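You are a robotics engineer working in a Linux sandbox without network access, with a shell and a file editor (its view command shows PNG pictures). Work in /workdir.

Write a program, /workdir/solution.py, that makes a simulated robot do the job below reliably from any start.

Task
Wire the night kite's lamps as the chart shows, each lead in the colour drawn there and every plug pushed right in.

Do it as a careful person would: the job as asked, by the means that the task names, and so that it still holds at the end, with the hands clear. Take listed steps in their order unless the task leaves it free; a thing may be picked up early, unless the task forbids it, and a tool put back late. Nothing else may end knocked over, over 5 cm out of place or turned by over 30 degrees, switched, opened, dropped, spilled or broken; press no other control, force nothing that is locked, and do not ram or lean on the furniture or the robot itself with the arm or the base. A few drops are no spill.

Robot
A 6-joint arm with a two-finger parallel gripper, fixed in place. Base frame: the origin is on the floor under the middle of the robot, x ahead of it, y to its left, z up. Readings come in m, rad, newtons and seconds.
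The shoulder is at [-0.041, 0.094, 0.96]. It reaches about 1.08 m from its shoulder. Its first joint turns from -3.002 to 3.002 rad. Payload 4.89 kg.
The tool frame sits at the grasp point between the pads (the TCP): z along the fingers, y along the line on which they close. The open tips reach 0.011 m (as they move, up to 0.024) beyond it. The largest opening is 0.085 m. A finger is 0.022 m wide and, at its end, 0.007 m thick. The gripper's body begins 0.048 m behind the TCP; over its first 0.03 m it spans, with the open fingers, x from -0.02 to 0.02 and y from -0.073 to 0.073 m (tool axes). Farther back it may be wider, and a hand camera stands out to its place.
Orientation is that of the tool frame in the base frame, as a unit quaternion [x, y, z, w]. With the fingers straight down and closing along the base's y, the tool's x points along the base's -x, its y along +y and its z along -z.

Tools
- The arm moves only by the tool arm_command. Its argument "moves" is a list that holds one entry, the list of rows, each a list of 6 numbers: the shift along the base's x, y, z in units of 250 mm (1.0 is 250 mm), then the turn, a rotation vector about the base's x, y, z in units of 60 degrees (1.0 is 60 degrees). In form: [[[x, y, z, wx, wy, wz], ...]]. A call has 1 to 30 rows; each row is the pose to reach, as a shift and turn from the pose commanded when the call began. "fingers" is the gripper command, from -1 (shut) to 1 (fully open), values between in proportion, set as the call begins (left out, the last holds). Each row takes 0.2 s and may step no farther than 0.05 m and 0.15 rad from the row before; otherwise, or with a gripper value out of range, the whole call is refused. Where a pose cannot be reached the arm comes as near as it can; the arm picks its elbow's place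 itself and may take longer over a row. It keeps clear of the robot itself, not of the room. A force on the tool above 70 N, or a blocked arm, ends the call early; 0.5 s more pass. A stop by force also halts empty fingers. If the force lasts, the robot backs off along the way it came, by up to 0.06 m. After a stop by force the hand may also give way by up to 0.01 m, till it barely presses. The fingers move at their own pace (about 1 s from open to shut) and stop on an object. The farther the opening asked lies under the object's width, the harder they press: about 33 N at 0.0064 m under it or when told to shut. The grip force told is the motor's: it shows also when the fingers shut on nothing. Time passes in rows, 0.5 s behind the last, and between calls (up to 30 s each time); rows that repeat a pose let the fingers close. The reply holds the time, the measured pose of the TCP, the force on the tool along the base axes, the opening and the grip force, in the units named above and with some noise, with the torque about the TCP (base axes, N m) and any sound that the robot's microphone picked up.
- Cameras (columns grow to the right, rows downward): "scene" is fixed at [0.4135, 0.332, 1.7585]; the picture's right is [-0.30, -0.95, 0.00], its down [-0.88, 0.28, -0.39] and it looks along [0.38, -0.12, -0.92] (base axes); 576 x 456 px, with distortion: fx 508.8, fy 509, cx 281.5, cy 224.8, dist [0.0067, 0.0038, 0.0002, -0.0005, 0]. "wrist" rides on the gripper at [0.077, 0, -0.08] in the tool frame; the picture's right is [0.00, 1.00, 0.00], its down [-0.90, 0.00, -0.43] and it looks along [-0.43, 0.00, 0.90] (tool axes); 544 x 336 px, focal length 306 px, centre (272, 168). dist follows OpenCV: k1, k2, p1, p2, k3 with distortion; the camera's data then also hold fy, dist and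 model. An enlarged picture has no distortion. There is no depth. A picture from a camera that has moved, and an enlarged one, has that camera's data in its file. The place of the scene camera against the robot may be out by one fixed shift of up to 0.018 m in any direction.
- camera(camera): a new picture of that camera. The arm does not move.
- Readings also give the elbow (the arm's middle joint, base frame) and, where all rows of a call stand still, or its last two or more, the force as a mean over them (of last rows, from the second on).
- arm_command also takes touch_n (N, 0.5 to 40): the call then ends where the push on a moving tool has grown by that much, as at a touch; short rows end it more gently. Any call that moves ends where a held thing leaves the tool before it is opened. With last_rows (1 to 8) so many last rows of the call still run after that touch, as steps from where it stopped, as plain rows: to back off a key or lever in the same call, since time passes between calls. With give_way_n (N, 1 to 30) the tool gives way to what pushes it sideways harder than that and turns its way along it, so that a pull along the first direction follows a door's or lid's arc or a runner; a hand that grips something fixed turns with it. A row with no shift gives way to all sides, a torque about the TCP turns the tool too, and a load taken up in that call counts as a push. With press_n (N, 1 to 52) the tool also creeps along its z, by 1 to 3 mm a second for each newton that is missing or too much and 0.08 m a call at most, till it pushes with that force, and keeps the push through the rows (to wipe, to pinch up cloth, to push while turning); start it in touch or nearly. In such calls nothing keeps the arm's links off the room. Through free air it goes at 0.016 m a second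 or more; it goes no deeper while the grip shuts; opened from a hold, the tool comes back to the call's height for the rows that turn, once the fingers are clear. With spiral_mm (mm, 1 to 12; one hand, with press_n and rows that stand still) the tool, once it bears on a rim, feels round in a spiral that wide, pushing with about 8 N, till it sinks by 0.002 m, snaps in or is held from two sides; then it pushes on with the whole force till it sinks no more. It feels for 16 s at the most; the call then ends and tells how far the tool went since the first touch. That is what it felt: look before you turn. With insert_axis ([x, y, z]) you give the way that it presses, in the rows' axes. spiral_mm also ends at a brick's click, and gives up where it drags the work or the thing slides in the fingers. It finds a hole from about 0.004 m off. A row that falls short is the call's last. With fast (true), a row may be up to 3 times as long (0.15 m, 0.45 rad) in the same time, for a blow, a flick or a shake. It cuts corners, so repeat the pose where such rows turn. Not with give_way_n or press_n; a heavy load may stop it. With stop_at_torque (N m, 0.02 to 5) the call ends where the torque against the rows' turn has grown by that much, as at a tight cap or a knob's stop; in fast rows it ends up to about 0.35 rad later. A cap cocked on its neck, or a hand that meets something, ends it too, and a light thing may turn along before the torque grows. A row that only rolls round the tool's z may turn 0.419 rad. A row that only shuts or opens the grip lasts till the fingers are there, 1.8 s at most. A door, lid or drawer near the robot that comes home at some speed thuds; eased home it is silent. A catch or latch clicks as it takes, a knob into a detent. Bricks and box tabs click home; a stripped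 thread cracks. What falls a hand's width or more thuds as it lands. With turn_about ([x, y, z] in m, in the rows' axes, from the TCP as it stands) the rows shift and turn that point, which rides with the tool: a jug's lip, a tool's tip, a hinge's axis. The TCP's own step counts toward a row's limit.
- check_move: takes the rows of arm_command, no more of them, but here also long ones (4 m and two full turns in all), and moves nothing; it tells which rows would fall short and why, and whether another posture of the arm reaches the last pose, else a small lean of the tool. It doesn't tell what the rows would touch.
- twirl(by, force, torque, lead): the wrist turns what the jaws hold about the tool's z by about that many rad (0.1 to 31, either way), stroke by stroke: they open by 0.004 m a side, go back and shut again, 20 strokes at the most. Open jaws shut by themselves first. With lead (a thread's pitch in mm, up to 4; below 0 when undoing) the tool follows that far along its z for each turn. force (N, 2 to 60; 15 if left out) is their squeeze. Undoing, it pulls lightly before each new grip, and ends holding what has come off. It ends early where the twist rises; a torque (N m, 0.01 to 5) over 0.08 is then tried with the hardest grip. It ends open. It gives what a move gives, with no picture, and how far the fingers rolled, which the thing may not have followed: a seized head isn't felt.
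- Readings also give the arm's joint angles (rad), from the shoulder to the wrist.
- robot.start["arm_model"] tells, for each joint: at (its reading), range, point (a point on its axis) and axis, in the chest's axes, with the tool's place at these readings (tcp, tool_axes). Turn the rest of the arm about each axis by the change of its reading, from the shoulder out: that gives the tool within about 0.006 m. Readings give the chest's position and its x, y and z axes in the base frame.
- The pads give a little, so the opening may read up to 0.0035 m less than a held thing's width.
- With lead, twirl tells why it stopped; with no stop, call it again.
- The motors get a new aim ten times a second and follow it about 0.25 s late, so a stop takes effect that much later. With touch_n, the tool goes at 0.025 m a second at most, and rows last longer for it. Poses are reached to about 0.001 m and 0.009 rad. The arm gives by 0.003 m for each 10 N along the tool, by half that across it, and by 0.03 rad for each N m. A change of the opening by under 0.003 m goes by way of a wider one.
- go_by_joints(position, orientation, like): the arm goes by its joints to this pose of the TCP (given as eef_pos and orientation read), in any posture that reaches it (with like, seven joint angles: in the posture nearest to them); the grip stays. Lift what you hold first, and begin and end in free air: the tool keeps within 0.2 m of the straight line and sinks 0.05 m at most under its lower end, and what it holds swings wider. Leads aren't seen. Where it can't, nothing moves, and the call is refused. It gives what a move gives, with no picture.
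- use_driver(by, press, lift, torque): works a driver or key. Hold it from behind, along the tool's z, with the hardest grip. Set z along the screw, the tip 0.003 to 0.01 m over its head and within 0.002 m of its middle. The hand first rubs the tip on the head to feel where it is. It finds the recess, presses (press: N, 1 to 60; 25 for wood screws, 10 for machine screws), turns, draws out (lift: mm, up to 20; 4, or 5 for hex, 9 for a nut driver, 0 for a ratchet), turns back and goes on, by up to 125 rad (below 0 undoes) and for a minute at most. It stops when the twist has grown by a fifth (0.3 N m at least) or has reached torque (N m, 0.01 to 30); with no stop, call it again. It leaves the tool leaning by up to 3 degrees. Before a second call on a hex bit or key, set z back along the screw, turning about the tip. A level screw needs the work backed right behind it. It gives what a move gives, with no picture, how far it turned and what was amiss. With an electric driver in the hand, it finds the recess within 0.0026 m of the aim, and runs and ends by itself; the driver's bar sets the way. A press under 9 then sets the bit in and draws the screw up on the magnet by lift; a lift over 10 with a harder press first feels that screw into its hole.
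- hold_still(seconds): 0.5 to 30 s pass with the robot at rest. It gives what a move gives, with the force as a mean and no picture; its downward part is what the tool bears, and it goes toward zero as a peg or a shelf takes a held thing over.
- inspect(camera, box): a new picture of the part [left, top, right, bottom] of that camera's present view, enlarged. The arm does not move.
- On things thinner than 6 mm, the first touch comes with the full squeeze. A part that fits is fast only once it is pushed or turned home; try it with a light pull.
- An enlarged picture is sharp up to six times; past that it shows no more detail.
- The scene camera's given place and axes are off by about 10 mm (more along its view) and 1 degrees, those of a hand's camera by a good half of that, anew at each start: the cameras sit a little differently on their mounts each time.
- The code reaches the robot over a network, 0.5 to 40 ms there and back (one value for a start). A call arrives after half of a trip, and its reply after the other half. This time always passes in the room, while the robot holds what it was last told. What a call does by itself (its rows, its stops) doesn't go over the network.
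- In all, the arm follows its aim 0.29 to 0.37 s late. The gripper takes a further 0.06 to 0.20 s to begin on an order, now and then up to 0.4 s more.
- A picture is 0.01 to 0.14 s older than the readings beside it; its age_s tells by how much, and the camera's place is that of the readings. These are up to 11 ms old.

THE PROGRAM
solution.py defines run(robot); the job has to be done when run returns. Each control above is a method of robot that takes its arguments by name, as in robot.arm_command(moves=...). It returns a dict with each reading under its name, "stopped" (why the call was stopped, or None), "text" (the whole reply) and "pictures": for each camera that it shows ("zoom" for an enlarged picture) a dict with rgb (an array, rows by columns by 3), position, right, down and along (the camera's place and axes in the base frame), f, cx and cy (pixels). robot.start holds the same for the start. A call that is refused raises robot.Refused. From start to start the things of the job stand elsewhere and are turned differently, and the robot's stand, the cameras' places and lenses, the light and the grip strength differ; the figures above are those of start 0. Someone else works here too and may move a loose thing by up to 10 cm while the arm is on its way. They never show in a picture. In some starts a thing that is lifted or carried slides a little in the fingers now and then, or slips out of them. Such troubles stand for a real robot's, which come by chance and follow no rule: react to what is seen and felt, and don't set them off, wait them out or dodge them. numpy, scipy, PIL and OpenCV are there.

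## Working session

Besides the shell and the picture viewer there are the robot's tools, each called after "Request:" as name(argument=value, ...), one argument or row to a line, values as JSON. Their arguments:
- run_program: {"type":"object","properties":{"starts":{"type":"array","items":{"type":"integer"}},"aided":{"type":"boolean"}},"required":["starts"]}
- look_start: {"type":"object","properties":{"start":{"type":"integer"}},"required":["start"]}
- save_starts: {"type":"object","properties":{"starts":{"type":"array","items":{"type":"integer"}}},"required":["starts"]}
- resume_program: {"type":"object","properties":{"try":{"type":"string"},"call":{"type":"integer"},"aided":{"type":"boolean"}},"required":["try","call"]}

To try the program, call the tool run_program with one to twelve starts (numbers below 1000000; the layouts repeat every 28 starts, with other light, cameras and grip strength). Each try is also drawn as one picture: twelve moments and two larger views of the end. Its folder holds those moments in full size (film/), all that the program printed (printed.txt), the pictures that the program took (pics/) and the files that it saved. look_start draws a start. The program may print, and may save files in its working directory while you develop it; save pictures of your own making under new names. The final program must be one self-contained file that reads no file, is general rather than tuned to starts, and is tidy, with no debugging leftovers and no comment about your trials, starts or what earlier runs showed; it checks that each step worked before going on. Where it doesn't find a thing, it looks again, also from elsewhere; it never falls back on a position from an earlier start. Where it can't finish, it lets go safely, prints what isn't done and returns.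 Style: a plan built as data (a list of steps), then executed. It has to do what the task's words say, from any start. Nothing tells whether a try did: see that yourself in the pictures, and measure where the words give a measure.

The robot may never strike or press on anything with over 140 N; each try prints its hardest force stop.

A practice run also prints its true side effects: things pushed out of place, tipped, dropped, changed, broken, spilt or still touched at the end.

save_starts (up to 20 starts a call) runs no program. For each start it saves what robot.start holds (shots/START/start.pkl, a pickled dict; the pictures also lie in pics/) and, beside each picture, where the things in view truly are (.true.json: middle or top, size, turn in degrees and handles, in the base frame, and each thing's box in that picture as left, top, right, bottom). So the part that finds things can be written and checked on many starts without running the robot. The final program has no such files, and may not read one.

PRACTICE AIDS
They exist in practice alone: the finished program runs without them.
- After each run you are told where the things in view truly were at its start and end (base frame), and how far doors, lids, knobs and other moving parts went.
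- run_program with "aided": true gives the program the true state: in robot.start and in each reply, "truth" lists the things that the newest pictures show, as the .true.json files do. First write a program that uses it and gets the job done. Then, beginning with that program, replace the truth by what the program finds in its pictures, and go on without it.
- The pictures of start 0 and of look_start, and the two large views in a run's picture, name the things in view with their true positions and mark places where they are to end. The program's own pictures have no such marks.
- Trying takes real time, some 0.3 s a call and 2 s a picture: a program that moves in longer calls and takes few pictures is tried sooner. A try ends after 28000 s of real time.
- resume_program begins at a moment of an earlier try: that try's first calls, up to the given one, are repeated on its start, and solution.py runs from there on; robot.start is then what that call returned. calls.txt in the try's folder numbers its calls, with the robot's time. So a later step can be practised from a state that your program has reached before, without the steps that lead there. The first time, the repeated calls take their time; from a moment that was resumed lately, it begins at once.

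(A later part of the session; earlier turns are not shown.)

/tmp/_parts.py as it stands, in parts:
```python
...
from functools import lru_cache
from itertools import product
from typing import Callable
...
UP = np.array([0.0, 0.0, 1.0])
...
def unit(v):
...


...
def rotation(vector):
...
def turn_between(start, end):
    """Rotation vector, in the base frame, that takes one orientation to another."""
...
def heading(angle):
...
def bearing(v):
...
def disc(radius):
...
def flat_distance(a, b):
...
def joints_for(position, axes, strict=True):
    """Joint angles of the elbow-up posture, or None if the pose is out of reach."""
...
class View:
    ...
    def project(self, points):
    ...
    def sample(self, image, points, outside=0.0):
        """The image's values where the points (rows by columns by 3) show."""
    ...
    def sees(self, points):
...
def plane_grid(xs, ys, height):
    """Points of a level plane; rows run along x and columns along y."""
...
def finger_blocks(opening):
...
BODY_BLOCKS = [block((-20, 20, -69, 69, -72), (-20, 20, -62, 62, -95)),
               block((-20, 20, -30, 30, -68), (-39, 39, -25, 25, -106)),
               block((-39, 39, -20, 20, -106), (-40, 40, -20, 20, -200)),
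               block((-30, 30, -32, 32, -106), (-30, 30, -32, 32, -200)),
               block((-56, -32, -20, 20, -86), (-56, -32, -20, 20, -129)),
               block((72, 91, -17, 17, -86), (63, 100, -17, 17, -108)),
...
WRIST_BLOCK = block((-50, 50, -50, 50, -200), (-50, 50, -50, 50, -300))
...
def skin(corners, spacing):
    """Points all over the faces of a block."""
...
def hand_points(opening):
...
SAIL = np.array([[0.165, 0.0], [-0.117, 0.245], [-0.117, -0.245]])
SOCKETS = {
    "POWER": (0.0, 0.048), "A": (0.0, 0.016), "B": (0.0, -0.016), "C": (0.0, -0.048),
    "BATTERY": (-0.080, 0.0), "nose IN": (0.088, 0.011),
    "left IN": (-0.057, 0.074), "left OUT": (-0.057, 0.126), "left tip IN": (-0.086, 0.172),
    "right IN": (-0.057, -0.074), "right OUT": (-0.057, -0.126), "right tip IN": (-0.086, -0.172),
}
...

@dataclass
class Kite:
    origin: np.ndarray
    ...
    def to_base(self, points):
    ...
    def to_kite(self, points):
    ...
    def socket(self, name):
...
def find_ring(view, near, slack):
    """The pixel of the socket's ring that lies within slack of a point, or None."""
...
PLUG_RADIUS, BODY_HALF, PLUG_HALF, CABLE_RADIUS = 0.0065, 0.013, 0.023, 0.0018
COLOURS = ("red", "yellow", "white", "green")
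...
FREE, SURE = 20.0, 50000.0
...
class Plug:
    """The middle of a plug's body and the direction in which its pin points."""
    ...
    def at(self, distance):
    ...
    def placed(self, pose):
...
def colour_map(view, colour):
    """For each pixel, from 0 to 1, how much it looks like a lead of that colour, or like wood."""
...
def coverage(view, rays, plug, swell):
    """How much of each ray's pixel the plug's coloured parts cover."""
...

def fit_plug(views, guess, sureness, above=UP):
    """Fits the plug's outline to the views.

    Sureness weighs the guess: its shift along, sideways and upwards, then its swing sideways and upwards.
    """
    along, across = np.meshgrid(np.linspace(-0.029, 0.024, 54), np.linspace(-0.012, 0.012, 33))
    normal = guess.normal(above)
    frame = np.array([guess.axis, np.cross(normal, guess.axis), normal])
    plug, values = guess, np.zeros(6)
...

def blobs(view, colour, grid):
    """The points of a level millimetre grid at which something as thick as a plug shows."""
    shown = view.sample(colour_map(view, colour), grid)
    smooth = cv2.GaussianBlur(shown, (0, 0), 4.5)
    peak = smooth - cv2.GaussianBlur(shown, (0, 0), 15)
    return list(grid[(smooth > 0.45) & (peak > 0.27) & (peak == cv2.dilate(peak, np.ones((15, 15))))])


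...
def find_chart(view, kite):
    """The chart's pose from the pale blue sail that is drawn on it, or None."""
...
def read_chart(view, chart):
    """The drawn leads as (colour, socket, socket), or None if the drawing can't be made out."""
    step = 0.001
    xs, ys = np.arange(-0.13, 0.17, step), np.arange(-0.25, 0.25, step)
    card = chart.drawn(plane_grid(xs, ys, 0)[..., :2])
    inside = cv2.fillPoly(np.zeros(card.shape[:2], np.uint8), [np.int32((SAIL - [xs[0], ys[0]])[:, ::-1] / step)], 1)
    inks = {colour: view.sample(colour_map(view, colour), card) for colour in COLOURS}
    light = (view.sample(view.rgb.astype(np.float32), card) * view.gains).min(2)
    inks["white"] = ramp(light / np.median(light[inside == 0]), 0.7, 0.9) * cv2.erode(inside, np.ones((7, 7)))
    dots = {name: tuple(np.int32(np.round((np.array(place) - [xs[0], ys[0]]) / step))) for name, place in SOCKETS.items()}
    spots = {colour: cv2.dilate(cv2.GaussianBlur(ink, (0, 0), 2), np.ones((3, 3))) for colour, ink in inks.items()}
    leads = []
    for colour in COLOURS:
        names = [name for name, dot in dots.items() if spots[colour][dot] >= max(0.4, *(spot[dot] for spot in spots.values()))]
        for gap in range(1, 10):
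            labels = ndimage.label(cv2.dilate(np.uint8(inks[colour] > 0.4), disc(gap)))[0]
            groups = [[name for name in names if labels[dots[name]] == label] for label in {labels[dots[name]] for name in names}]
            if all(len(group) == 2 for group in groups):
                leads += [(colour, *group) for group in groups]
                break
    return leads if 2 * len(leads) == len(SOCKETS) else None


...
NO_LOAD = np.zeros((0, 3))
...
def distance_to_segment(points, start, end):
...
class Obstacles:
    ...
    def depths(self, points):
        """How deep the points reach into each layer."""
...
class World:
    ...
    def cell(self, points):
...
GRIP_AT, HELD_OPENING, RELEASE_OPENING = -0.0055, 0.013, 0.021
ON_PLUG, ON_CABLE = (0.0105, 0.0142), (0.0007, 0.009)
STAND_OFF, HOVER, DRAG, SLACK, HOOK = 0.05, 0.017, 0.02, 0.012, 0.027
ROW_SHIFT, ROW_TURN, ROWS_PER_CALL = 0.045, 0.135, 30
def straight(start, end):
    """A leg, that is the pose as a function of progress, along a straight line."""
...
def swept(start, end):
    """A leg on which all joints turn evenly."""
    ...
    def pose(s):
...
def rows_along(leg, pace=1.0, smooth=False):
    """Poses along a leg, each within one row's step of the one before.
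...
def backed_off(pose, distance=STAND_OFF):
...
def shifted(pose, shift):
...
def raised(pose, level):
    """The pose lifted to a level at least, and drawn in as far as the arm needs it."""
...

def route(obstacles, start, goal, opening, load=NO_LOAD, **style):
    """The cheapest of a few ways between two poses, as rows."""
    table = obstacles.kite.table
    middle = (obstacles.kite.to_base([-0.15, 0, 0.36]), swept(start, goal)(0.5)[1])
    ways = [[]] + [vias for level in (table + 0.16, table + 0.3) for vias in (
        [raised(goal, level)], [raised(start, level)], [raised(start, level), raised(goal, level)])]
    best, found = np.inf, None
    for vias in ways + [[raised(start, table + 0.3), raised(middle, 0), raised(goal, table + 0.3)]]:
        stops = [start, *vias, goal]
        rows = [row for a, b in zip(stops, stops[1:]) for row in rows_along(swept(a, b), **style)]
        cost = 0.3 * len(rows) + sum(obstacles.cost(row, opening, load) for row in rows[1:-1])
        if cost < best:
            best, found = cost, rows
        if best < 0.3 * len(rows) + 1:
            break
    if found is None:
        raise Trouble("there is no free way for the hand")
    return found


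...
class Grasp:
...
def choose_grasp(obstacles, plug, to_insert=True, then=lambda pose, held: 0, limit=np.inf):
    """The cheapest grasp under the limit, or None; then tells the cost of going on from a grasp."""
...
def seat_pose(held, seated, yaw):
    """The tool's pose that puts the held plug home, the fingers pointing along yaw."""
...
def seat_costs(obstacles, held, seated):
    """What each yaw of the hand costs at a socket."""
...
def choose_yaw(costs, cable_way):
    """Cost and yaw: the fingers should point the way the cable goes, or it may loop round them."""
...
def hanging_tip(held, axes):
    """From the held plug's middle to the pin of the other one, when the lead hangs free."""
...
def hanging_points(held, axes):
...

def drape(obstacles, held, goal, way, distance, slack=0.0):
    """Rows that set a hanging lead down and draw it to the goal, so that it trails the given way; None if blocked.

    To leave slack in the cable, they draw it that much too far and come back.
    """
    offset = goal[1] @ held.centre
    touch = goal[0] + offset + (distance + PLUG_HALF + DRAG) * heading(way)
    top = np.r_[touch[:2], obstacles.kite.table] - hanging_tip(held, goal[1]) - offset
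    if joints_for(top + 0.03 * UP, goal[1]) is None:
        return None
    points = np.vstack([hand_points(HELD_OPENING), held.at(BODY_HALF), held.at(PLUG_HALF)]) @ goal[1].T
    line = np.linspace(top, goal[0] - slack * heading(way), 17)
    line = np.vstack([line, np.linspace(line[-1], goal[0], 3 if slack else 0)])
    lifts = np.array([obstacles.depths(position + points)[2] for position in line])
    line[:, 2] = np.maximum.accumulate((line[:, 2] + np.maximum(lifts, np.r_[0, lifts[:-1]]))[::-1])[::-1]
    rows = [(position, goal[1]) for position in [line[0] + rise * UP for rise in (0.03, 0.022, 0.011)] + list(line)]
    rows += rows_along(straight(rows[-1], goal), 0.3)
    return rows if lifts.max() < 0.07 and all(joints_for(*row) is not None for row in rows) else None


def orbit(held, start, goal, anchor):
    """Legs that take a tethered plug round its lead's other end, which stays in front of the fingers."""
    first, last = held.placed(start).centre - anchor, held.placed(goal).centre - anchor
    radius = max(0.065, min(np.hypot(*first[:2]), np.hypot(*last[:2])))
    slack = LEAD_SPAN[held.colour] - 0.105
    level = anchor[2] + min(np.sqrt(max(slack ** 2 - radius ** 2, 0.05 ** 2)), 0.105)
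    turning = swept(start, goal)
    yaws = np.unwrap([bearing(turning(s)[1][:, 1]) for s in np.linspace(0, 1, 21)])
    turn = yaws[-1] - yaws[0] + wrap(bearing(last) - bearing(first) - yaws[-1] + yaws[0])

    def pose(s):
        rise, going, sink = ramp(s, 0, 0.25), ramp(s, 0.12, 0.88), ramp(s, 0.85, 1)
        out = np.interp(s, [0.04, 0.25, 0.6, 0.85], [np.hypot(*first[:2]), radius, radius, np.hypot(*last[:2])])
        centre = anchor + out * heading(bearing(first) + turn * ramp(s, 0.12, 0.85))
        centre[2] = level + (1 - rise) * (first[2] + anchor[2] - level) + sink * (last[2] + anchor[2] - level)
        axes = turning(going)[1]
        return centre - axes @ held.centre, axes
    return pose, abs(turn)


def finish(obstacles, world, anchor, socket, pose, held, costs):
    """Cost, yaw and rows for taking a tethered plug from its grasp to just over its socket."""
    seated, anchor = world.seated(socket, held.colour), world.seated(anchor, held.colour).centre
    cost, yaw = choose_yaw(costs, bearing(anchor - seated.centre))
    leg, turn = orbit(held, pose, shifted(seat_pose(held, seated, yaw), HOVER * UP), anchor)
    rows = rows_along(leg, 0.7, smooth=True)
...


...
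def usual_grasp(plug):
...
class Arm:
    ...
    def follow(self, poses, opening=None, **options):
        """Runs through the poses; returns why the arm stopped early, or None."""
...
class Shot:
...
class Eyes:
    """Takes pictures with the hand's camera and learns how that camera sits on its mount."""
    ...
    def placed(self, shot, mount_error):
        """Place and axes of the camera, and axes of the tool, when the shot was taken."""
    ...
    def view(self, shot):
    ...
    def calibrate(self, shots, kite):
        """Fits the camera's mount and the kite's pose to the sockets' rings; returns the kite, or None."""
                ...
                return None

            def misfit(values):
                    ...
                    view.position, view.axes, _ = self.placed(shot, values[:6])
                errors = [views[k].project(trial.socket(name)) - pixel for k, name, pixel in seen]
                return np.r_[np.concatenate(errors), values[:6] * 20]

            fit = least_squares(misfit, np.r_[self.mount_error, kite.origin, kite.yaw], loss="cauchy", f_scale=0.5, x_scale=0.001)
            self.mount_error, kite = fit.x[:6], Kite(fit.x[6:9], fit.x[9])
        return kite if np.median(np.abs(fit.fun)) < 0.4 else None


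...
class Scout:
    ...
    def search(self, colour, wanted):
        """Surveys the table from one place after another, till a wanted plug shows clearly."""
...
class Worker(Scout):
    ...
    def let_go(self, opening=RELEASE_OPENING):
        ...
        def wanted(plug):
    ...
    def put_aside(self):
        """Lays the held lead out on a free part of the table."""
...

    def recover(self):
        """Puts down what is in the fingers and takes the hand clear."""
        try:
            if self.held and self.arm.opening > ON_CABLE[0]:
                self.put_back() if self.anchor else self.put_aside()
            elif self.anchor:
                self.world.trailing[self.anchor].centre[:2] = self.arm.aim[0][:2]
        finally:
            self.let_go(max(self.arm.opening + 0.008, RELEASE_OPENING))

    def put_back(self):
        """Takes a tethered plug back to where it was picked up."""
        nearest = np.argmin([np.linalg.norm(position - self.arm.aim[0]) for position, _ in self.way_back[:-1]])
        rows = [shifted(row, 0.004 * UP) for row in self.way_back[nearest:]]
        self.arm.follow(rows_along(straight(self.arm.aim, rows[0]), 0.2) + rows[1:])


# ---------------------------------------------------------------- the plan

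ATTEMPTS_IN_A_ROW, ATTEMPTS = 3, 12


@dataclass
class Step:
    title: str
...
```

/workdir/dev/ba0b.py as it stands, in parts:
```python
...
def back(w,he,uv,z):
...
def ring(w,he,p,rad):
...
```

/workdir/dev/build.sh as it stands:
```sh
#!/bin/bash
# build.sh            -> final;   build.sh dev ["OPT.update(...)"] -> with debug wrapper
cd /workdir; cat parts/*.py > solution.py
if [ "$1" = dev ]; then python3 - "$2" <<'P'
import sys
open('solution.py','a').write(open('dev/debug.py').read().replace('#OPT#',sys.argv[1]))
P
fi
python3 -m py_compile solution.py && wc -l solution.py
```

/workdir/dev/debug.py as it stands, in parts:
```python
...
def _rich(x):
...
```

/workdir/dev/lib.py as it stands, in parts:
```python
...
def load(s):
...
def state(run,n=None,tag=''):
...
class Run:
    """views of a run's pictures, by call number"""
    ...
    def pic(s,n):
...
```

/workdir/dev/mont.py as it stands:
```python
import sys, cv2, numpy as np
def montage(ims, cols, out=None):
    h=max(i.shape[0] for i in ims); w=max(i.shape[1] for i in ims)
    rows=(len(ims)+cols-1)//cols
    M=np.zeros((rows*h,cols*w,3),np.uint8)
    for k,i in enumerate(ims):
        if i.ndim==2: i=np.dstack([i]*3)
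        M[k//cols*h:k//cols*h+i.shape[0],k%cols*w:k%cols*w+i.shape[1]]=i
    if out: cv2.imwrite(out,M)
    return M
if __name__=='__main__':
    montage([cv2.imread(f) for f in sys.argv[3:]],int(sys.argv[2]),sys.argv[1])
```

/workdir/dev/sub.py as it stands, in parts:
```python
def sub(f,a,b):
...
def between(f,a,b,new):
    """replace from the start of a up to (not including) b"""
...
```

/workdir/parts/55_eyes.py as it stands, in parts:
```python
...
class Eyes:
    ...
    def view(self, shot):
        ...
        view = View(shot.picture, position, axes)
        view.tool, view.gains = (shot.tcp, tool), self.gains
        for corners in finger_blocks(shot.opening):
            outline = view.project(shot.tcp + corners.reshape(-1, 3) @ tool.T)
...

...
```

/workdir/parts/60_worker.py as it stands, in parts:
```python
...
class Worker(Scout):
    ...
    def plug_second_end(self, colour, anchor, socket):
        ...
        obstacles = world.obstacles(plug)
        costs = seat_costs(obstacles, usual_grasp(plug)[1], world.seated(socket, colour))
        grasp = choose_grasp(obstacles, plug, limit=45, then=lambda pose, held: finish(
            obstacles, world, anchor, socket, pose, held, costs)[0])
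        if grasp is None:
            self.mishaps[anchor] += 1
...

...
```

View /workdir/v/a.png

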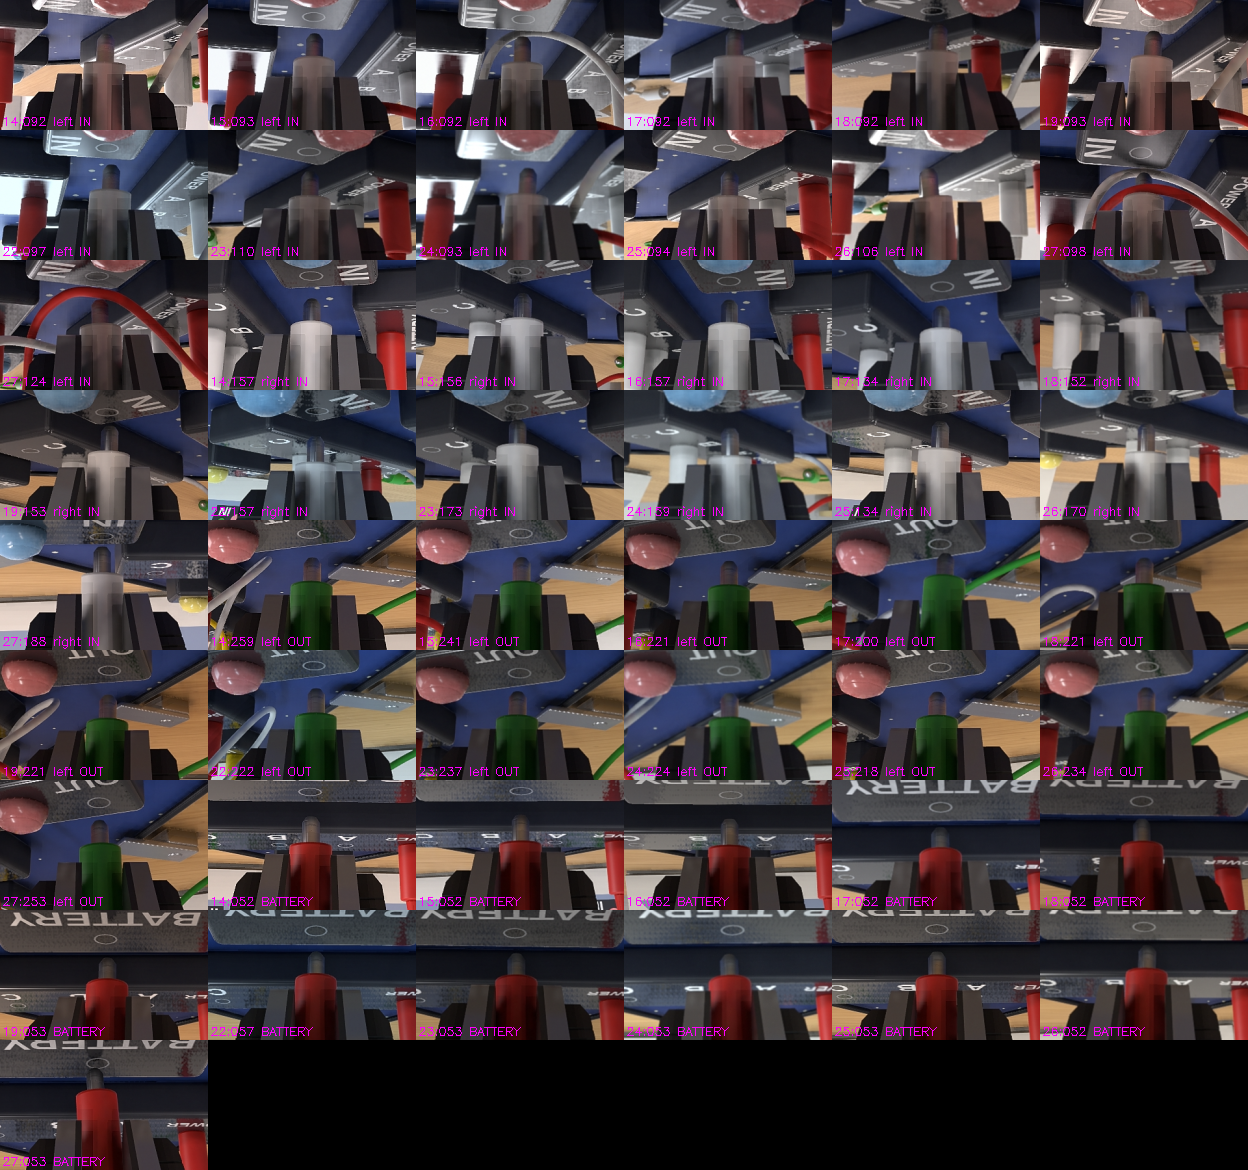

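```bash
cd /workdir; cat dev/sub.py; cat > /tmp/e.py <<'E'
exec(open('dev/sub.py').read())
between('45','def route(','    best, found = np.inf, None','''def detours(kite, start, goal):
    """Lists of poses to go by: none, higher and higher ones, then along the table's near edge."""
    yield []
    for level in kite.table + np.array([0.16, 0.3, 0.43]):
        up, down = raised(start, level), raised(goal, level)
        yield from ([down], [up], [up, down])
    sides = kite.to_kite([start[0], goal[0]])[:, 1]
    for shares in ([0.5], [0.15, 0.85]):
        lane = [(kite.to_base([-0.12, np.interp(s, [0, 1], sides), 0]), swept(start, goal)(s)[1]) for s in shares]
        yield [raised(pose, kite.table + 0.38) for pose in (start, *lane, goal)]


def route(obstacles, start, goal, opening, load=NO_LOAD, **style):
    """The cheapest of a few ways between two poses, as rows."""
''')
sub('45','''    for vias in ways + [[raised(start, table + 0.3), raised(middle, 0), raised(goal, table + 0.3)]]:
''','''    for vias in detours(obstacles.kite, start, goal):
''')
between('45','def drape(','def orbit(','''def skim(obstacles, held, line, axes):
    """Rows along a line, lifted so that they only sink and the hand and its plug clear all; None if blocked."""
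    points = np.vstack([hand_points(HELD_OPENING), held.at(BODY_HALF), held.at(PLUG_HALF)]) @ axes.T
    lifts = np.array([obstacles.depths(position + points)[2] for position in line])
    heights = np.maximum.accumulate((line[:, 2] + np.maximum(lifts, np.r_[0, lifts[:-1]]))[::-1])[::-1]
    rows = [(np.r_[position[:2], height], axes) for position, height in zip(line, heights)]
    return rows + rows_along(straight(rows[-1], (line[-1], axes)), 0.3) if lifts.max() < 0.07 else None


def within_reach(rows):
    return all(joints_for(*row) is not None for row in rows)


def drape(obstacles, held, goal, way, distance, slack=0.0):
    """Rows that set a hanging lead down and draw it to the goal, so that it trails the given way; None if blocked.

    To leave slack in the cable, they draw it that much too far and come back.
    """
    offset = goal[1] @ held.centre
    touch = goal[0] + offset + (distance + PLUG_HALF + DRAG) * heading(way)
    top = np.r_[touch[:2], obstacles.kite.table] - hanging_tip(held, goal[1]) - offset
    line = np.linspace(top, goal[0] - slack * heading(way), 17)
    line = np.vstack([line, np.linspace(line[-1], goal[0], 3 if slack else 0)])
    rows = within_reach([(top + 0.03 * UP, goal[1])]) and skim(obstacles, held, line, goal[1])
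    rows = rows and [shifted(rows[0], rise * UP) for rise in (0.03, 0.022, 0.011)] + rows
    return rows if rows and within_reach(rows) else None


''')
between('45','def finish(','@dataclass\nclass Layout','''def covers_socket(world, anchor, way):
    """Whether a cable that is swung round its anchor passes over a free socket beside it, and so may stay there."""
    free = np.array([world.kite.socket(name) for name in SOCKETS if name not in world.plugged])
    beside = free[abs(flat_distance(free, anchor) - 0.025) < 0.015]
    return any((distance_to_segment(beside, anchor, point) < 0.008).any() for point in way)


def finish(obstacles, world, anchor, socket, pose, held, costs):
    """Cost, yaw and rows for taking a tethered plug from its grasp to just over its socket.

    The plug comes in low and from behind, so as to push other cables aside rather than down.
    """
    seated, anchor = world.seated(socket, held.colour), world.seated(anchor, held.colour).centre
    cost, yaw = choose_yaw(costs, bearing(anchor - seated.centre))
    hover, axes = shifted(seat_pose(held, seated, yaw), HOVER * UP)
    run_in = skim(obstacles, held, np.linspace(hover - RUN_IN * heading(yaw), hover, 6), axes) or [(hover, axes)]
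    leg, turn = orbit(held, pose, run_in[0], anchor)
    rows = rows_along(leg, 0.7, smooth=True) + run_in
    worst = max(obstacles.cost(row, HELD_OPENING) for row in rows[3:]) if within_reach(rows) else np.inf
    cost += turn + 15 * covers_socket(world, anchor, [held.placed(row).centre for row in rows])
    return cost + min(worst, 4) / 2 if np.isfinite(worst) else np.inf, yaw, rows


''')
sub('45','STAND_OFF, HOVER, DRAG, SLACK, HOOK = 0.05, 0.017, 0.02, 0.012, 0.027','STAND_OFF, HOVER, RUN_IN, DRAG, SLACK, HOOK = 0.05, 0.017, 0.03, 0.02, 0.012, 0.027')
between('60','    def recover(self):','    def put_back(self):','''    def recover(self):
        """Puts down what is in the fingers and takes the hand clear."""
        holds = self.held and self.arm.opening > ON_CABLE[0]
        try:
            if holds and self.anchor:
                self.put_back()
            elif holds:
                self.put_aside()
            elif self.anchor:
                self.world.trailing[self.anchor].centre[:2] = self.arm.aim[0][:2]
        except Trouble:
            self.lower()
        finally:
            self.let_go(max(self.arm.opening + 0.008, RELEASE_OPENING))

    def lower(self):
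        """Takes a lead that is still in the fingers straight down, till the hand is just over what is beneath."""
        if self.held and self.arm.opening > ON_CABLE[0]:
            obstacles, opening = self.world.obstacles(), self.arm.opening + 0.008
            below = (shifted(self.arm.aim, -drop * UP) for drop in np.arange(0, 0.6, 0.01))
            rows = list(takewhile(lambda pose: np.isfinite(obstacles.cost(pose, opening)), below))
            self.arm.follow(rows[:-1], touch_n=6)

''')
sub('10','from itertools import product','from itertools import product, takewhile')
E
python3 /tmp/e.py; cat > /tmp/a.py <<'E'
exec(open('dev/lib.py').read())
for run,n in (('022_start18',112),('022_start22',117),('022_start23',131)):
    st=state(run,n,'trouble'); W=st['worker']; world=W['world']; held=W['held']; start=st['aim']; goal=st['extra']['args'][0]
    ob=world.obstacles(); load=hanging_points(held,goal[1]); t=time.time()
    rows=route(ob,start,goal,.013,load,pace=.8,smooth=True)
    print(len(rows),time.time()-t,sum(ob.cost(r,.013,load) for r in rows),[tuple(np.round(world.kite.to_kite(r[0]),2)) for r in rows[::12]])
E
python3 /tmp/a.py | sed 's/np.float64//g'
```

```text
def sub(f,a,b):
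    f='/workdir/'+(f if '/' in f else 'parts/'+[x for x in __import__('os').listdir('/workdir/parts') if x.startswith(f)][0])
    s=open(f).read(); assert s.count(a)==1,(f,a,s.count(a)); open(f,'w').write(s.replace(a,b))
def between(f,a,b,new):
    """replace from the start of a up to (not including) b"""
    f='/workdir/'+(f if '/' in f else 'parts/'+[x for x in __import__('os').listdir('/workdir/parts') if x.startswith(f)][0])
    s=open(f).read(); assert s.count(a)==1,(f,a,s.count(a)); i=s.index(a); j=s.index(b,i) if b else len(s); open(f,'w').write(s[:i]+new+s[j:])
82 1.39064359664917 20.34377064283183 [((0.1), (0.23), (0.35)), ((0.06), (0.15), (0.41)), ((0.01), (0.07), (0.42)), ((-0.11), (-0.04), (0.39)), ((0.01), (-0.09), (0.41)), ((0.14), (-0.16), (0.42)), ((0.28), (-0.31), (0.39))]
90 1.4833886623382568 20.277422910806102 [((0.09), (0.25), (0.35)), ((0.06), (0.18), (0.41)), ((0.02), (0.09), (0.43)), ((-0.08), (-0.01), (0.4)), ((-0.08), (-0.05), (0.39)), ((0.13), (-0.14), (0.43)), ((0.24), (-0.22), (0.42)), ((0.34), (-0.35), (0.38))]
86 1.3203213214874268 19.603900499717568 [((0.07), (0.22), (0.35)), ((0.04), (0.14), (0.41)), ((-0.0), (0.06), (0.42)), ((-0.1), (-0.05), (0.39)), ((-0.04), (-0.08), (0.4)), ((0.12), (-0.17), (0.42)), ((0.25), (-0.29), (0.4)), ((0.3), (-0.35), (0.32))]
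```

```bash
cd /workdir; cat > dev/second.py <<'E'
exec(open('/workdir/dev/lib.py').read())
from multiprocessing import Pool
def one(run):
    log=open(f'/workdir/runs/{run}/log.txt').read().split('\n'); out=[]; first=None; plug=None
    for l in log:
        m=re.search(r'#(\d+) push_home -> (.*) yaw',l)
        k=re.search(r'look_closely -> (\w+) \[(.*?)\] az(\S+) el(\S+)',l)
        if k: plug=k
        if 'unplug' in l: first=None
        if m and first is None: first=m[2]; continue
        if m:
            n=int(m[1]); sock=m[2]
            fs=[f for f in sorted(glob.glob(f'/workdir/runs/{run}/state_*')) if int(f.split('_')[-2])>n]
            world=_rich(pickle.load(gzip.open(fs[0])))['worker']['world']
            if sock in world.plugged and (first,sock) in world.arches:
                del world.plugged[sock]; world.arches.discard((first,sock))
                az,el=np.radians([float(plug[3]),float(plug[4])])
                p=Plug(plug[1],world.kite.to_base(np.array(plug[2].split(),float)/1000),heading(az)*np.cos(el)+UP*np.sin(el)); world.trailing[first]=p
                ob=world.obstacles(p); costs=seat_costs(ob,usual_grasp(p)[1],world.seated(sock,p.colour)); t=time.time()
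                g=choose_grasp(ob,p,limit=45,then=lambda pose,held:finish(ob,world,first,sock,pose,held,costs)[0])
                if g is None: out.append((sock,f'{run[-2:]} NONE az{plug[3]}'))
                else:
                    costs=seat_costs(ob,g.held,world.seated(sock,p.colour)); c,yaw,rows=finish(ob,world,first,sock,g.pose,g.held,costs)
                    a=world.seated(first,'').centre; cs=np.array([g.held.placed(r).centre for r in rows])
                    b=np.unwrap([bearing(x-a) for x in cs])
                    out.append((sock,f'{run[-2:]} c{g.cost:.0f} y{np.degrees(bearing(-g.pose[1][:,0])):.0f}>{np.degrees(yaw):.0f} t{np.degrees(b[-1]-b[0]):.0f} far{np.linalg.norm(cs-a,axis=1)[len(cs)//2:].max()*1000:.0f} lift{(cs[-7,2]-cs[-1,2])*1000:.0f} {time.time()-t:.0f}s'))
            first=None
    return out
res=sum(Pool(4).map(one,[os.path.basename(r) for r in sorted(glob.glob(f'/workdir/runs/{sys.argv[1]}_start*'))]),[])
for s in SOCKETS:
    l=[t for n,t in res if n==s]
    if l: print(s,'|',' | '.join(l))
E
nproc; OMP_NUM_THREADS=1 python3 dev/second.py 022
```

```text
2
C | 14 c16 y-140>100 t121 far145 lift0 26s | 15 c10 y116>90 t-63 far145 lift0 30s | 16 c10 y87>90 t-62 far145 lift0 35s | 17 c10 y90>90 t-63 far145 lift0 32s | 18 c16 y17>100 t-28 far145 lift0 14s | 19 c10 y75>100 t-61 far145 lift0 23s | 22 c10 y93>90 t-62 far145 lift0 37s | 23 c10 y90>100 t-62 far145 lift0 35s | 24 c11 y94>90 t-70 far145 lift0 14s | 25 c10 y81>100 t-70 far145 lift0 28s | 26 c10 y89>90 t-64 far145 lift0 19s | 27 c10 y66>100 t-57 far145 lift0 14s
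BATTERY | 14 c4 y-103>0 t160 far132 lift0 9s | 15 c3 y-80>0 t138 far132 lift0 6s | 16 c4 y-105>0 t160 far132 lift0 9s | 17 c3 y-60>0 t124 far132 lift0 6s | 18 c3 y-96>0 t156 far132 lift0 8s | 19 c3 y-57>0 t125 far132 lift0 4s | 22 c5 y-118>0 t132 far132 lift0 5s | 23 c3 y-71>0 t131 far132 lift0 3s | 24 c3 y-64>0 t123 far132 lift0 4s | 25 c4 y-71>0 t122 far132 lift0 5s | 26 c5 y-115>0 t175 far132 lift0 9s | 27 c3 y-76>0 t130 far132 lift0 5s
left IN | 14 c8 y-123>-70 t92 far152 lift6 7s | 15 c5 y-107>-80 t89 far150 lift6 7s | 16 c6 y-142>-80 t93 far150 lift6 13s | 17 c8 y-115>-70 t87 far152 lift6 9s | 18 c8 y-138>-70 t104 far152 lift6 11s | 19 c8 y-132>-70 t101 far152 lift6 9s | 22 c5 y-109>-80 t90 far150 lift6 6s | 23 c20 y137>-70 t-207 far152 lift6 76s | 24 c8 y-111>-70 t84 far152 lift6 5s | 25 c4 y-117>-70 t50 far152 lift6 6s | 26 c26 y159>-70 t-244 far152 lift6 39s | 27 c4 y-104>-70 t82 far152 lift6 3s
left tip IN | 14 c9 y-85>-80 t84 far112 lift7 9s | 15 c5 y-97>-70 t83 far112 lift7 13s | 16 c6 y-135>-80 t112 far112 lift7 10s | 17 c41 y-115>-80 t73 far115 lift7 6s | 18 c6 y-84>-80 t73 far112 lift7 9s | 19 c7 y-76>-80 t74 far112 lift7 8s | 22 c7 y-69>-80 t70 far112 lift7 9s | 23 c9 y-74>-80 t79 far112 lift7 7s | 24 c6 y-57>-70 t57 far112 lift7 7s | 25 c4 y-90>-70 t71 far112 lift7 12s | 26 c9 y-75>-80 t82 far112 lift7 3s | 27 c9 y-81>-80 t88 far112 lift7 4s
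right IN | 14 c5 y-112>80 t178 far150 lift6 24s | 15 c6 y-107>70 t174 far152 lift6 20s | 16 c5 y-108>80 t179 far150 lift6 21s | 17 c5 y-103>80 t177 far150 lift6 19s | 18 c13 y-132>70 t179 far152 lift6 17s | 19 c10 y-135>70 t194 far152 lift6 17s | 22 c5 y-115>70 t174 far152 lift6 12s | 23 c10 y-132>70 t188 far152 lift6 17s | 24 c7 y-103>70 t172 far152 lift6 18s | 25 c8 y-107>70 t165 far152 lift6 10s | 26 c9 y-137>70 t188 far152 lift6 18s | 27 c9 y-106>70 t166 far152 lift6 14s
right tip IN | 14 c11 y82>80 t-87 far112 lift7 10s | 15 c8 y123>70 t-106 far112 lift7 11s | 16 c5 y113>70 t-88 far112 lift7 13s | 17 c5 y116>70 t-90 far112 lift7 15s | 18 c5 y115>70 t-94 far112 lift7 14s | 19 c7 y156>70 t-97 far112 lift7 17s | 22 c5 y107>70 t-85 far112 lift7 14s | 23 c5 y115>70 t-93 far112 lift7 15s | 24 c11 y82>80 t-88 far112 lift7 11s | 25 c5 y111>70 t-91 far112 lift7 16s | 26 c14 y78>80 t-90 far112 lift7 4s | 27 c5 y103>70 t-85 far112 lift7 6s
```

```bash
cd /workdir; cat > /tmp/e.py <<'E'
exec(open('dev/sub.py').read())
sub('45','''@dataclass
class Layout:''','''def choose_onward_grasp(obstacles, world, anchor, socket, plug):
    """The grasp of a tethered plug from which it is best taken on to its socket, or None."""
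    costs = seat_costs(obstacles, usual_grasp(plug)[1], world.seated(socket, plug.colour))
    least = choose_yaw(costs, bearing(world.kite.socket(anchor) - world.kite.socket(socket)))[0]
    return choose_grasp(obstacles, plug, limit=45 - least,
                        then=lambda pose, held: finish(obstacles, world, anchor, socket, pose, held, costs)[0] - least)


@dataclass
class Layout:''')
sub('60','''        costs = seat_costs(obstacles, usual_grasp(plug)[1], world.seated(socket, colour))
        grasp = choose_grasp(obstacles, plug, limit=45, then=lambda pose, held: finish(
            obstacles, world, anchor, socket, pose, held, costs)[0])
''','''        grasp = choose_onward_grasp(obstacles, world, anchor, socket, plug)
''')
sub('55','''        view.tool, view.gains = (shot.tcp, tool), self.gains
''','''        view.gains = self.gains
''')
E
python3 /tmp/e.py; grep -n "\.tool\b" parts/*.py dev/debug.py; awk 'length>120{print FILENAME":"FNR": "$0}' parts/*.py; python3 -m pyflakes --version; python3 -m pycodestyle --version
```

```text
parts/15_hand.py:49:     fingers = [skin(corners, spacing) for corners, spacing in zip(finger_blocks(opening), [0.003, 0.004, 0.006, 0.009] * 2)]
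parts/30_plugs.py:109:         return np.concatenate([coverage(view, rays, trial(v), v[5]) - seen for view, rays, seen in patches] + [v * [*sureness, 2000]])
parts/30_plugs.py:116:             covered = sum(view.sample(colour_map(view, other), points) for other in COLOURS if other not in (plug.colour, "white"))
parts/30_plugs.py:119:             patches.append((view, rays / np.linalg.norm(rays, axis=1, keepdims=True), view.sample(colour_map(view, plug.colour), points)[keep]))
parts/30_plugs.py:140:     axes = [heading(yaw) * np.cos(tilt) + UP * np.sin(tilt) for yaw in np.radians(np.arange(0, 360, 10)) for tilt in tilts]
parts/35_chart.py:58:     dots = {name: tuple(np.int32(np.round((np.array(place) - [xs[0], ys[0]]) / step))) for name, place in SOCKETS.items()}
parts/35_chart.py:62:         names = [name for name, dot in dots.items() if spots[colour][dot] >= max(0.4, *(spot[dot] for spot in spots.values()))]
parts/35_chart.py:65:             groups = [[name for name in names if labels[dots[name]] == label] for label in {labels[dots[name]] for name in names}]
parts/40_world.py:138:         return any(labels[self.cell(other.centre)] == labels[self.cell(plug.centre)] for other in others if other is not plug)
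parts/45_planning.py:177:         costs[yaw] = obstacles.cost(pose, RELEASE_OPENING) + obstacles.cost(backed_off(pose), RELEASE_OPENING) / 2 + abs(yaw) / 2
parts/50_arm.py:54:         self.aim = (wanted[0] + share * (position - wanted[0]), rotation(share * turn_between(wanted[1], axes)) @ wanted[1])
parts/55_eyes.py:121:             seen = [(k, name, find_ring(view, kite.socket(name), slack)) for k, view in enumerate(views) for name in SOCKETS]
parts/55_eyes.py:133:             fit = least_squares(misfit, np.r_[self.mount_error, kite.origin, kite.yaw], loss="cauchy", f_scale=0.5, x_scale=0.001)
python3.13: No module named pyflakes
python3.13: No module named pycodestyle
```

```bash
cd /workdir; cat > /tmp/e.py <<'E'
exec(open('dev/sub.py').read())
sub('15','''    fingers = [skin(corners, spacing) for corners, spacing in zip(finger_blocks(opening), [0.003, 0.004, 0.006, 0.009] * 2)]
    return np.vstack(fingers + [skin(corners, 0.01) for corners in BODY_BLOCKS] + [skin(WRIST_BLOCK, 0.03)])
''','''    fingers = map(skin, finger_blocks(opening), [0.003, 0.004, 0.006, 0.009] * 2)
    return np.vstack([*fingers, *(skin(corners, 0.01) for corners in BODY_BLOCKS), skin(WRIST_BLOCK, 0.03)])
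''')
between('30','def fit_plug(','def blobs(','''def patch_round(view, plug):
    """Rays round a plug that no finger or other lead blocks, and how much of the plug's colour each one meets."""
    along, across = np.meshgrid(np.linspace(-0.029, 0.024, 54), np.linspace(-0.012, 0.012, 33))
    side = unit(np.cross(plug.axis, plug.centre - view.position))
    points = plug.centre + along[..., None] * plug.axis + across[..., None] * side
    shows = {colour: view.sample(colour_map(view, colour), points) for colour in COLOURS}
    keep = view.sees(points) & (sum(shows[other] for other in COLOURS if other not in (plug.colour, "white")) < 0.3)
    rays = points[keep] - view.position
    return rays / np.linalg.norm(rays, axis=1, keepdims=True), shows[plug.colour][keep]


def fit_plug(views, guess, sureness, above=UP):
    """Fits the plug's outline to the views.

    Sureness weighs the guess: its shift along, sideways and upwards, then its swing sideways and upwards.
    """
    normal = guess.normal(above)
    frame = np.array([guess.axis, np.cross(normal, guess.axis), normal])

    def trial(v):
        return Plug(guess.colour, guess.centre + v[:3] @ frame, unit(guess.axis + v[3:5] @ frame[1:] / PLUG_HALF))

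    def drawn(v):
        return np.concatenate([coverage(view, rays, trial(v), v[5]) for view, (rays, _) in zip(views, patches)])

    def misfit(v):
        return np.r_[drawn(v) - seen, v * [*sureness, 2000]]

    values = np.zeros(6)
    for _ in range(2):
        patches = [patch_round(view, trial(values)) for view in views]
        seen = np.concatenate([shown for _, shown in patches])
        values = least_squares(misfit, values, x_scale=0.001, max_nfev=15, xtol=1e-3).x
    plug, model = trial(values), drawn(values)
    plug.match = np.minimum(model, seen).sum() / max(np.maximum(model, seen).sum(), 400)
    return plug


''')
sub('30','''    axes = [heading(yaw) * np.cos(tilt) + UP * np.sin(tilt) for yaw in np.radians(np.arange(0, 360, 10)) for tilt in tilts]
''','''    yaws = np.radians(np.arange(0, 360, 10))
    axes = [heading(yaw) * np.cos(tilt) + UP * np.sin(tilt) for yaw in yaws for tilt in tilts]
''')
between('35','    dots = {name','    return leads if','''    dots = {name: tuple(np.int32(np.round((place - corner) / step))) for name, place in SOCKETS.items()}
    spots = {colour: cv2.dilate(cv2.GaussianBlur(ink, (0, 0), 2), np.ones((3, 3))) for colour, ink in inks.items()}
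    strongest = np.max(list(spots.values()), 0).clip(0.4)
    leads = []
    for colour in COLOURS:
        names = [name for name, dot in dots.items() if spots[colour][dot] >= strongest[dot]]
        for gap in range(1, 10):
            labels = ndimage.label(cv2.dilate(np.uint8(inks[colour] > 0.4), disc(gap)))[0]
            lines = {labels[dots[name]] for name in names}
            groups = [[name for name in names if labels[dots[name]] == line] for line in lines]
            if all(len(group) == 2 for group in groups):
                leads += [(colour, *group) for group in groups]
                break
''')
sub('35','''    step = 0.001
    xs, ys = np.arange(-0.13, 0.17, step), np.arange(-0.25, 0.25, step)
    card = chart.drawn(plane_grid(xs, ys, 0)[..., :2])
    inside = cv2.fillPoly(np.zeros(card.shape[:2], np.uint8), [np.int32((SAIL - [xs[0], ys[0]])[:, ::-1] / step)], 1)
''','''    step, corner = 0.001, np.array([-0.13, -0.25])
    card = chart.drawn(plane_grid(np.arange(corner[0], 0.17, step), np.arange(corner[1], 0.25, step), 0)[..., :2])
    inside = cv2.fillPoly(np.zeros(card.shape[:2], np.uint8), [np.int32((SAIL - corner)[:, ::-1] / step)], 1)
''')
sub('40','''        return any(labels[self.cell(other.centre)] == labels[self.cell(plug.centre)] for other in others if other is not plug)
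''','''        own = labels[self.cell(plug.centre)]
        return any(labels[self.cell(other.centre)] == own for other in others if other is not plug)
''')
sub('45','''        costs[yaw] = obstacles.cost(pose, RELEASE_OPENING) + obstacles.cost(backed_off(pose), RELEASE_OPENING) / 2 + abs(yaw) / 2
''','''        there, leaving = (obstacles.cost(place, RELEASE_OPENING) for place in (pose, backed_off(pose)))
        costs[yaw] = there + leaving / 2 + abs(yaw) / 2
''')
sub('50','''        self.aim = (wanted[0] + share * (position - wanted[0]), rotation(share * turn_between(wanted[1], axes)) @ wanted[1])
''','''        self.aim = straight(wanted, (position, axes))(share)
''')
sub('55','''            seen = [(k, name, find_ring(view, kite.socket(name), slack)) for k, view in enumerate(views) for name in SOCKETS]
            seen = [ring for ring in seen if ring[2] is not None]
''','''            seen = [(view, name, pixel) for view, name in product(views, SOCKETS)
                    if (pixel := find_ring(view, kite.socket(name), slack)) is not None]
''')
sub('55','''views[k].project(trial.socket(name)) - pixel for k, name, pixel in seen]''','''view.project(trial.socket(name)) - pixel for view, name, pixel in seen]''')
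sub('55','''            fit = least_squares(misfit, np.r_[self.mount_error, kite.origin, kite.yaw], loss="cauchy", f_scale=0.5, x_scale=0.001)
''','''            guess = np.r_[self.mount_error, kite.origin, kite.yaw]
            fit = least_squares(misfit, guess, loss="cauchy", f_scale=0.5, x_scale=0.001)
''')
E
python3 /tmp/e.py; awk 'length>120{print FILENAME":"FNR": "$0}' parts/*.py; cat > dev/unused.py <<'E'
import ast,re,glob,collections
src=''.join(open(f).read() for f in sorted(glob.glob('/workdir/parts/*.py'))); t=ast.parse(src)
names=set()
for n in ast.walk(t):
    if isinstance(n,(ast.FunctionDef,ast.ClassDef)): names.add(n.name)
    if isinstance(n,ast.Name) and isinstance(n.ctx,ast.Store): names.add(n.id)
    if isinstance(n,ast.Attribute) and isinstance(n.ctx,ast.Store): names.add(n.attr)
    if isinstance(n,ast.alias): names.add(n.asname or n.name)
    if isinstance(n,ast.arg): names.add(n.arg)
print([n for n in names if len(re.findall(rf'\b{n}\b',src))<2])
for f in ast.walk(t):
    if isinstance(f,ast.FunctionDef):
        st={n.id for n in ast.walk(f) if isinstance(n,ast.Name) and isinstance(n.ctx,ast.Store)}|{a.arg for a in f.args.args}
        ld={n.id for n in ast.walk(f) if isinstance(n,ast.Name) and isinstance(n.ctx,ast.Load)}
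        if st-ld-{'_','self'}: print(f.name,st-ld-{'_','self'})
import builtins
defined=names|set(dir(builtins))|{h.name for h in ast.walk(t) if isinstance(h,ast.ExceptHandler)}
print('undefined',{n.id for n in ast.walk(t) if isinstance(n,ast.Name)}-defined)
E
python3 dev/unused.py; cat > /tmp/a.py <<'E'
exec(open('dev/lib.py').read())
for run in ('022_start14','022_start23','021_start5'):
    R=Run(run); ns=[int(l.split()[0]) for l in open(f'/workdir/runs/{run}/calls.txt') if l.split()[-1] in('inspect','camera')]
    cal=[n for n in ns if 4<n<=14]; print(cal, [n for n in ns if 14<n<24])
    e=Eyes.__new__(Eyes); e.mount_error=np.zeros(6); e.gains=R.e.gains
    k=e.calibrate([Shot(R.pic(n),*R.meta[n]) for n in cal if n in R.meta],Kite(R.kite.origin+[.004,.003,0],0.01)); print(k.origin-R.kite.origin,e.mount_error-R.e.mount_error)
    ch=find_chart(R.view(16),R.kite); print(read_chart(R.view(17),ch))
    m=re.search(r'#(\d+) look_closely -> (\w+) \[(.*?)\] az(\S+) el\S+ (m\S+)',R.log); n=int(m[1]); print(m[0])
    p=Plug(m[2],R.kite.to_base(np.array(m[3].split(),float)/1000)+.001,heading(np.radians(float(m[4])+4)))
    q=fit_plug([R.view(n-2),R.view(n)],p,[FREE]*5); print(R.kite.to_kite(q.centre),np.degrees(bearing(q.axis)),q.match)
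E
python3 /tmp/a.py
```

```text
[]
undefined set()
[6, 8, 10, 12, 14] [16, 17, 19, 20, 21, 22]
[0. 0. 0.] [-0. -0.  0. -0.  0.  0.]
[('red', 'POWER', 'BATTERY'), ('yellow', 'C', 'nose IN'), ('white', 'B', 'right IN'), ('white', 'A', 'left IN'), ('green', 'right OUT', 'right tip IN'), ('green', 'left OUT', 'left tip IN')]
#26 look_closely -> red [-16.8 -225.2 6.5] az94 el0 m0.88
[-0.0168 -0.2253  0.006 ] 94.07361568708193 0.9021468487505008
[6, 8, 10, 12, 14] [16, 17, 19, 20, 21, 22]
[-0. -0.  0.] [-0. -0. -0.  0.  0. -0.]
[('red', 'POWER', 'BATTERY'), ('yellow', 'C', 'nose IN'), ('white', 'B', 'right IN'), ('white', 'A', 'left IN'), ('green', 'right OUT', 'right tip IN'), ('green', 'left OUT', 'left tip IN')]
#26 look_closely -> red [58.0 -218.5 6.5] az93 el0 m0.89
[ 0.058  -0.2185  0.0064] 93.1672853915496 0.896757839589106
[6, 8, 10, 12, 14] [16, 17, 19, 20, 21, 22]
[-0.  0. -0.] [ 0. -0.  0. -0.  0. -0.]
[('red', 'POWER', 'BATTERY'), ('yellow', 'C', 'nose IN'), ('white', 'A', 'left IN'), ('white', 'B', 'right IN'), ('green', 'right OUT', 'right tip IN'), ('green', 'left OUT', 'left tip IN')]
#26 look_closely -> white [-69.0 -272.8 6.5] az117 el0 m0.84
[-0.069  -0.2729  0.0074] 117.4338745620061 0.8765196448926205
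```

```bash
cd /workdir; dev/build.sh dev; python3 -c "import solution"
```

```text
2002 solution.py
```

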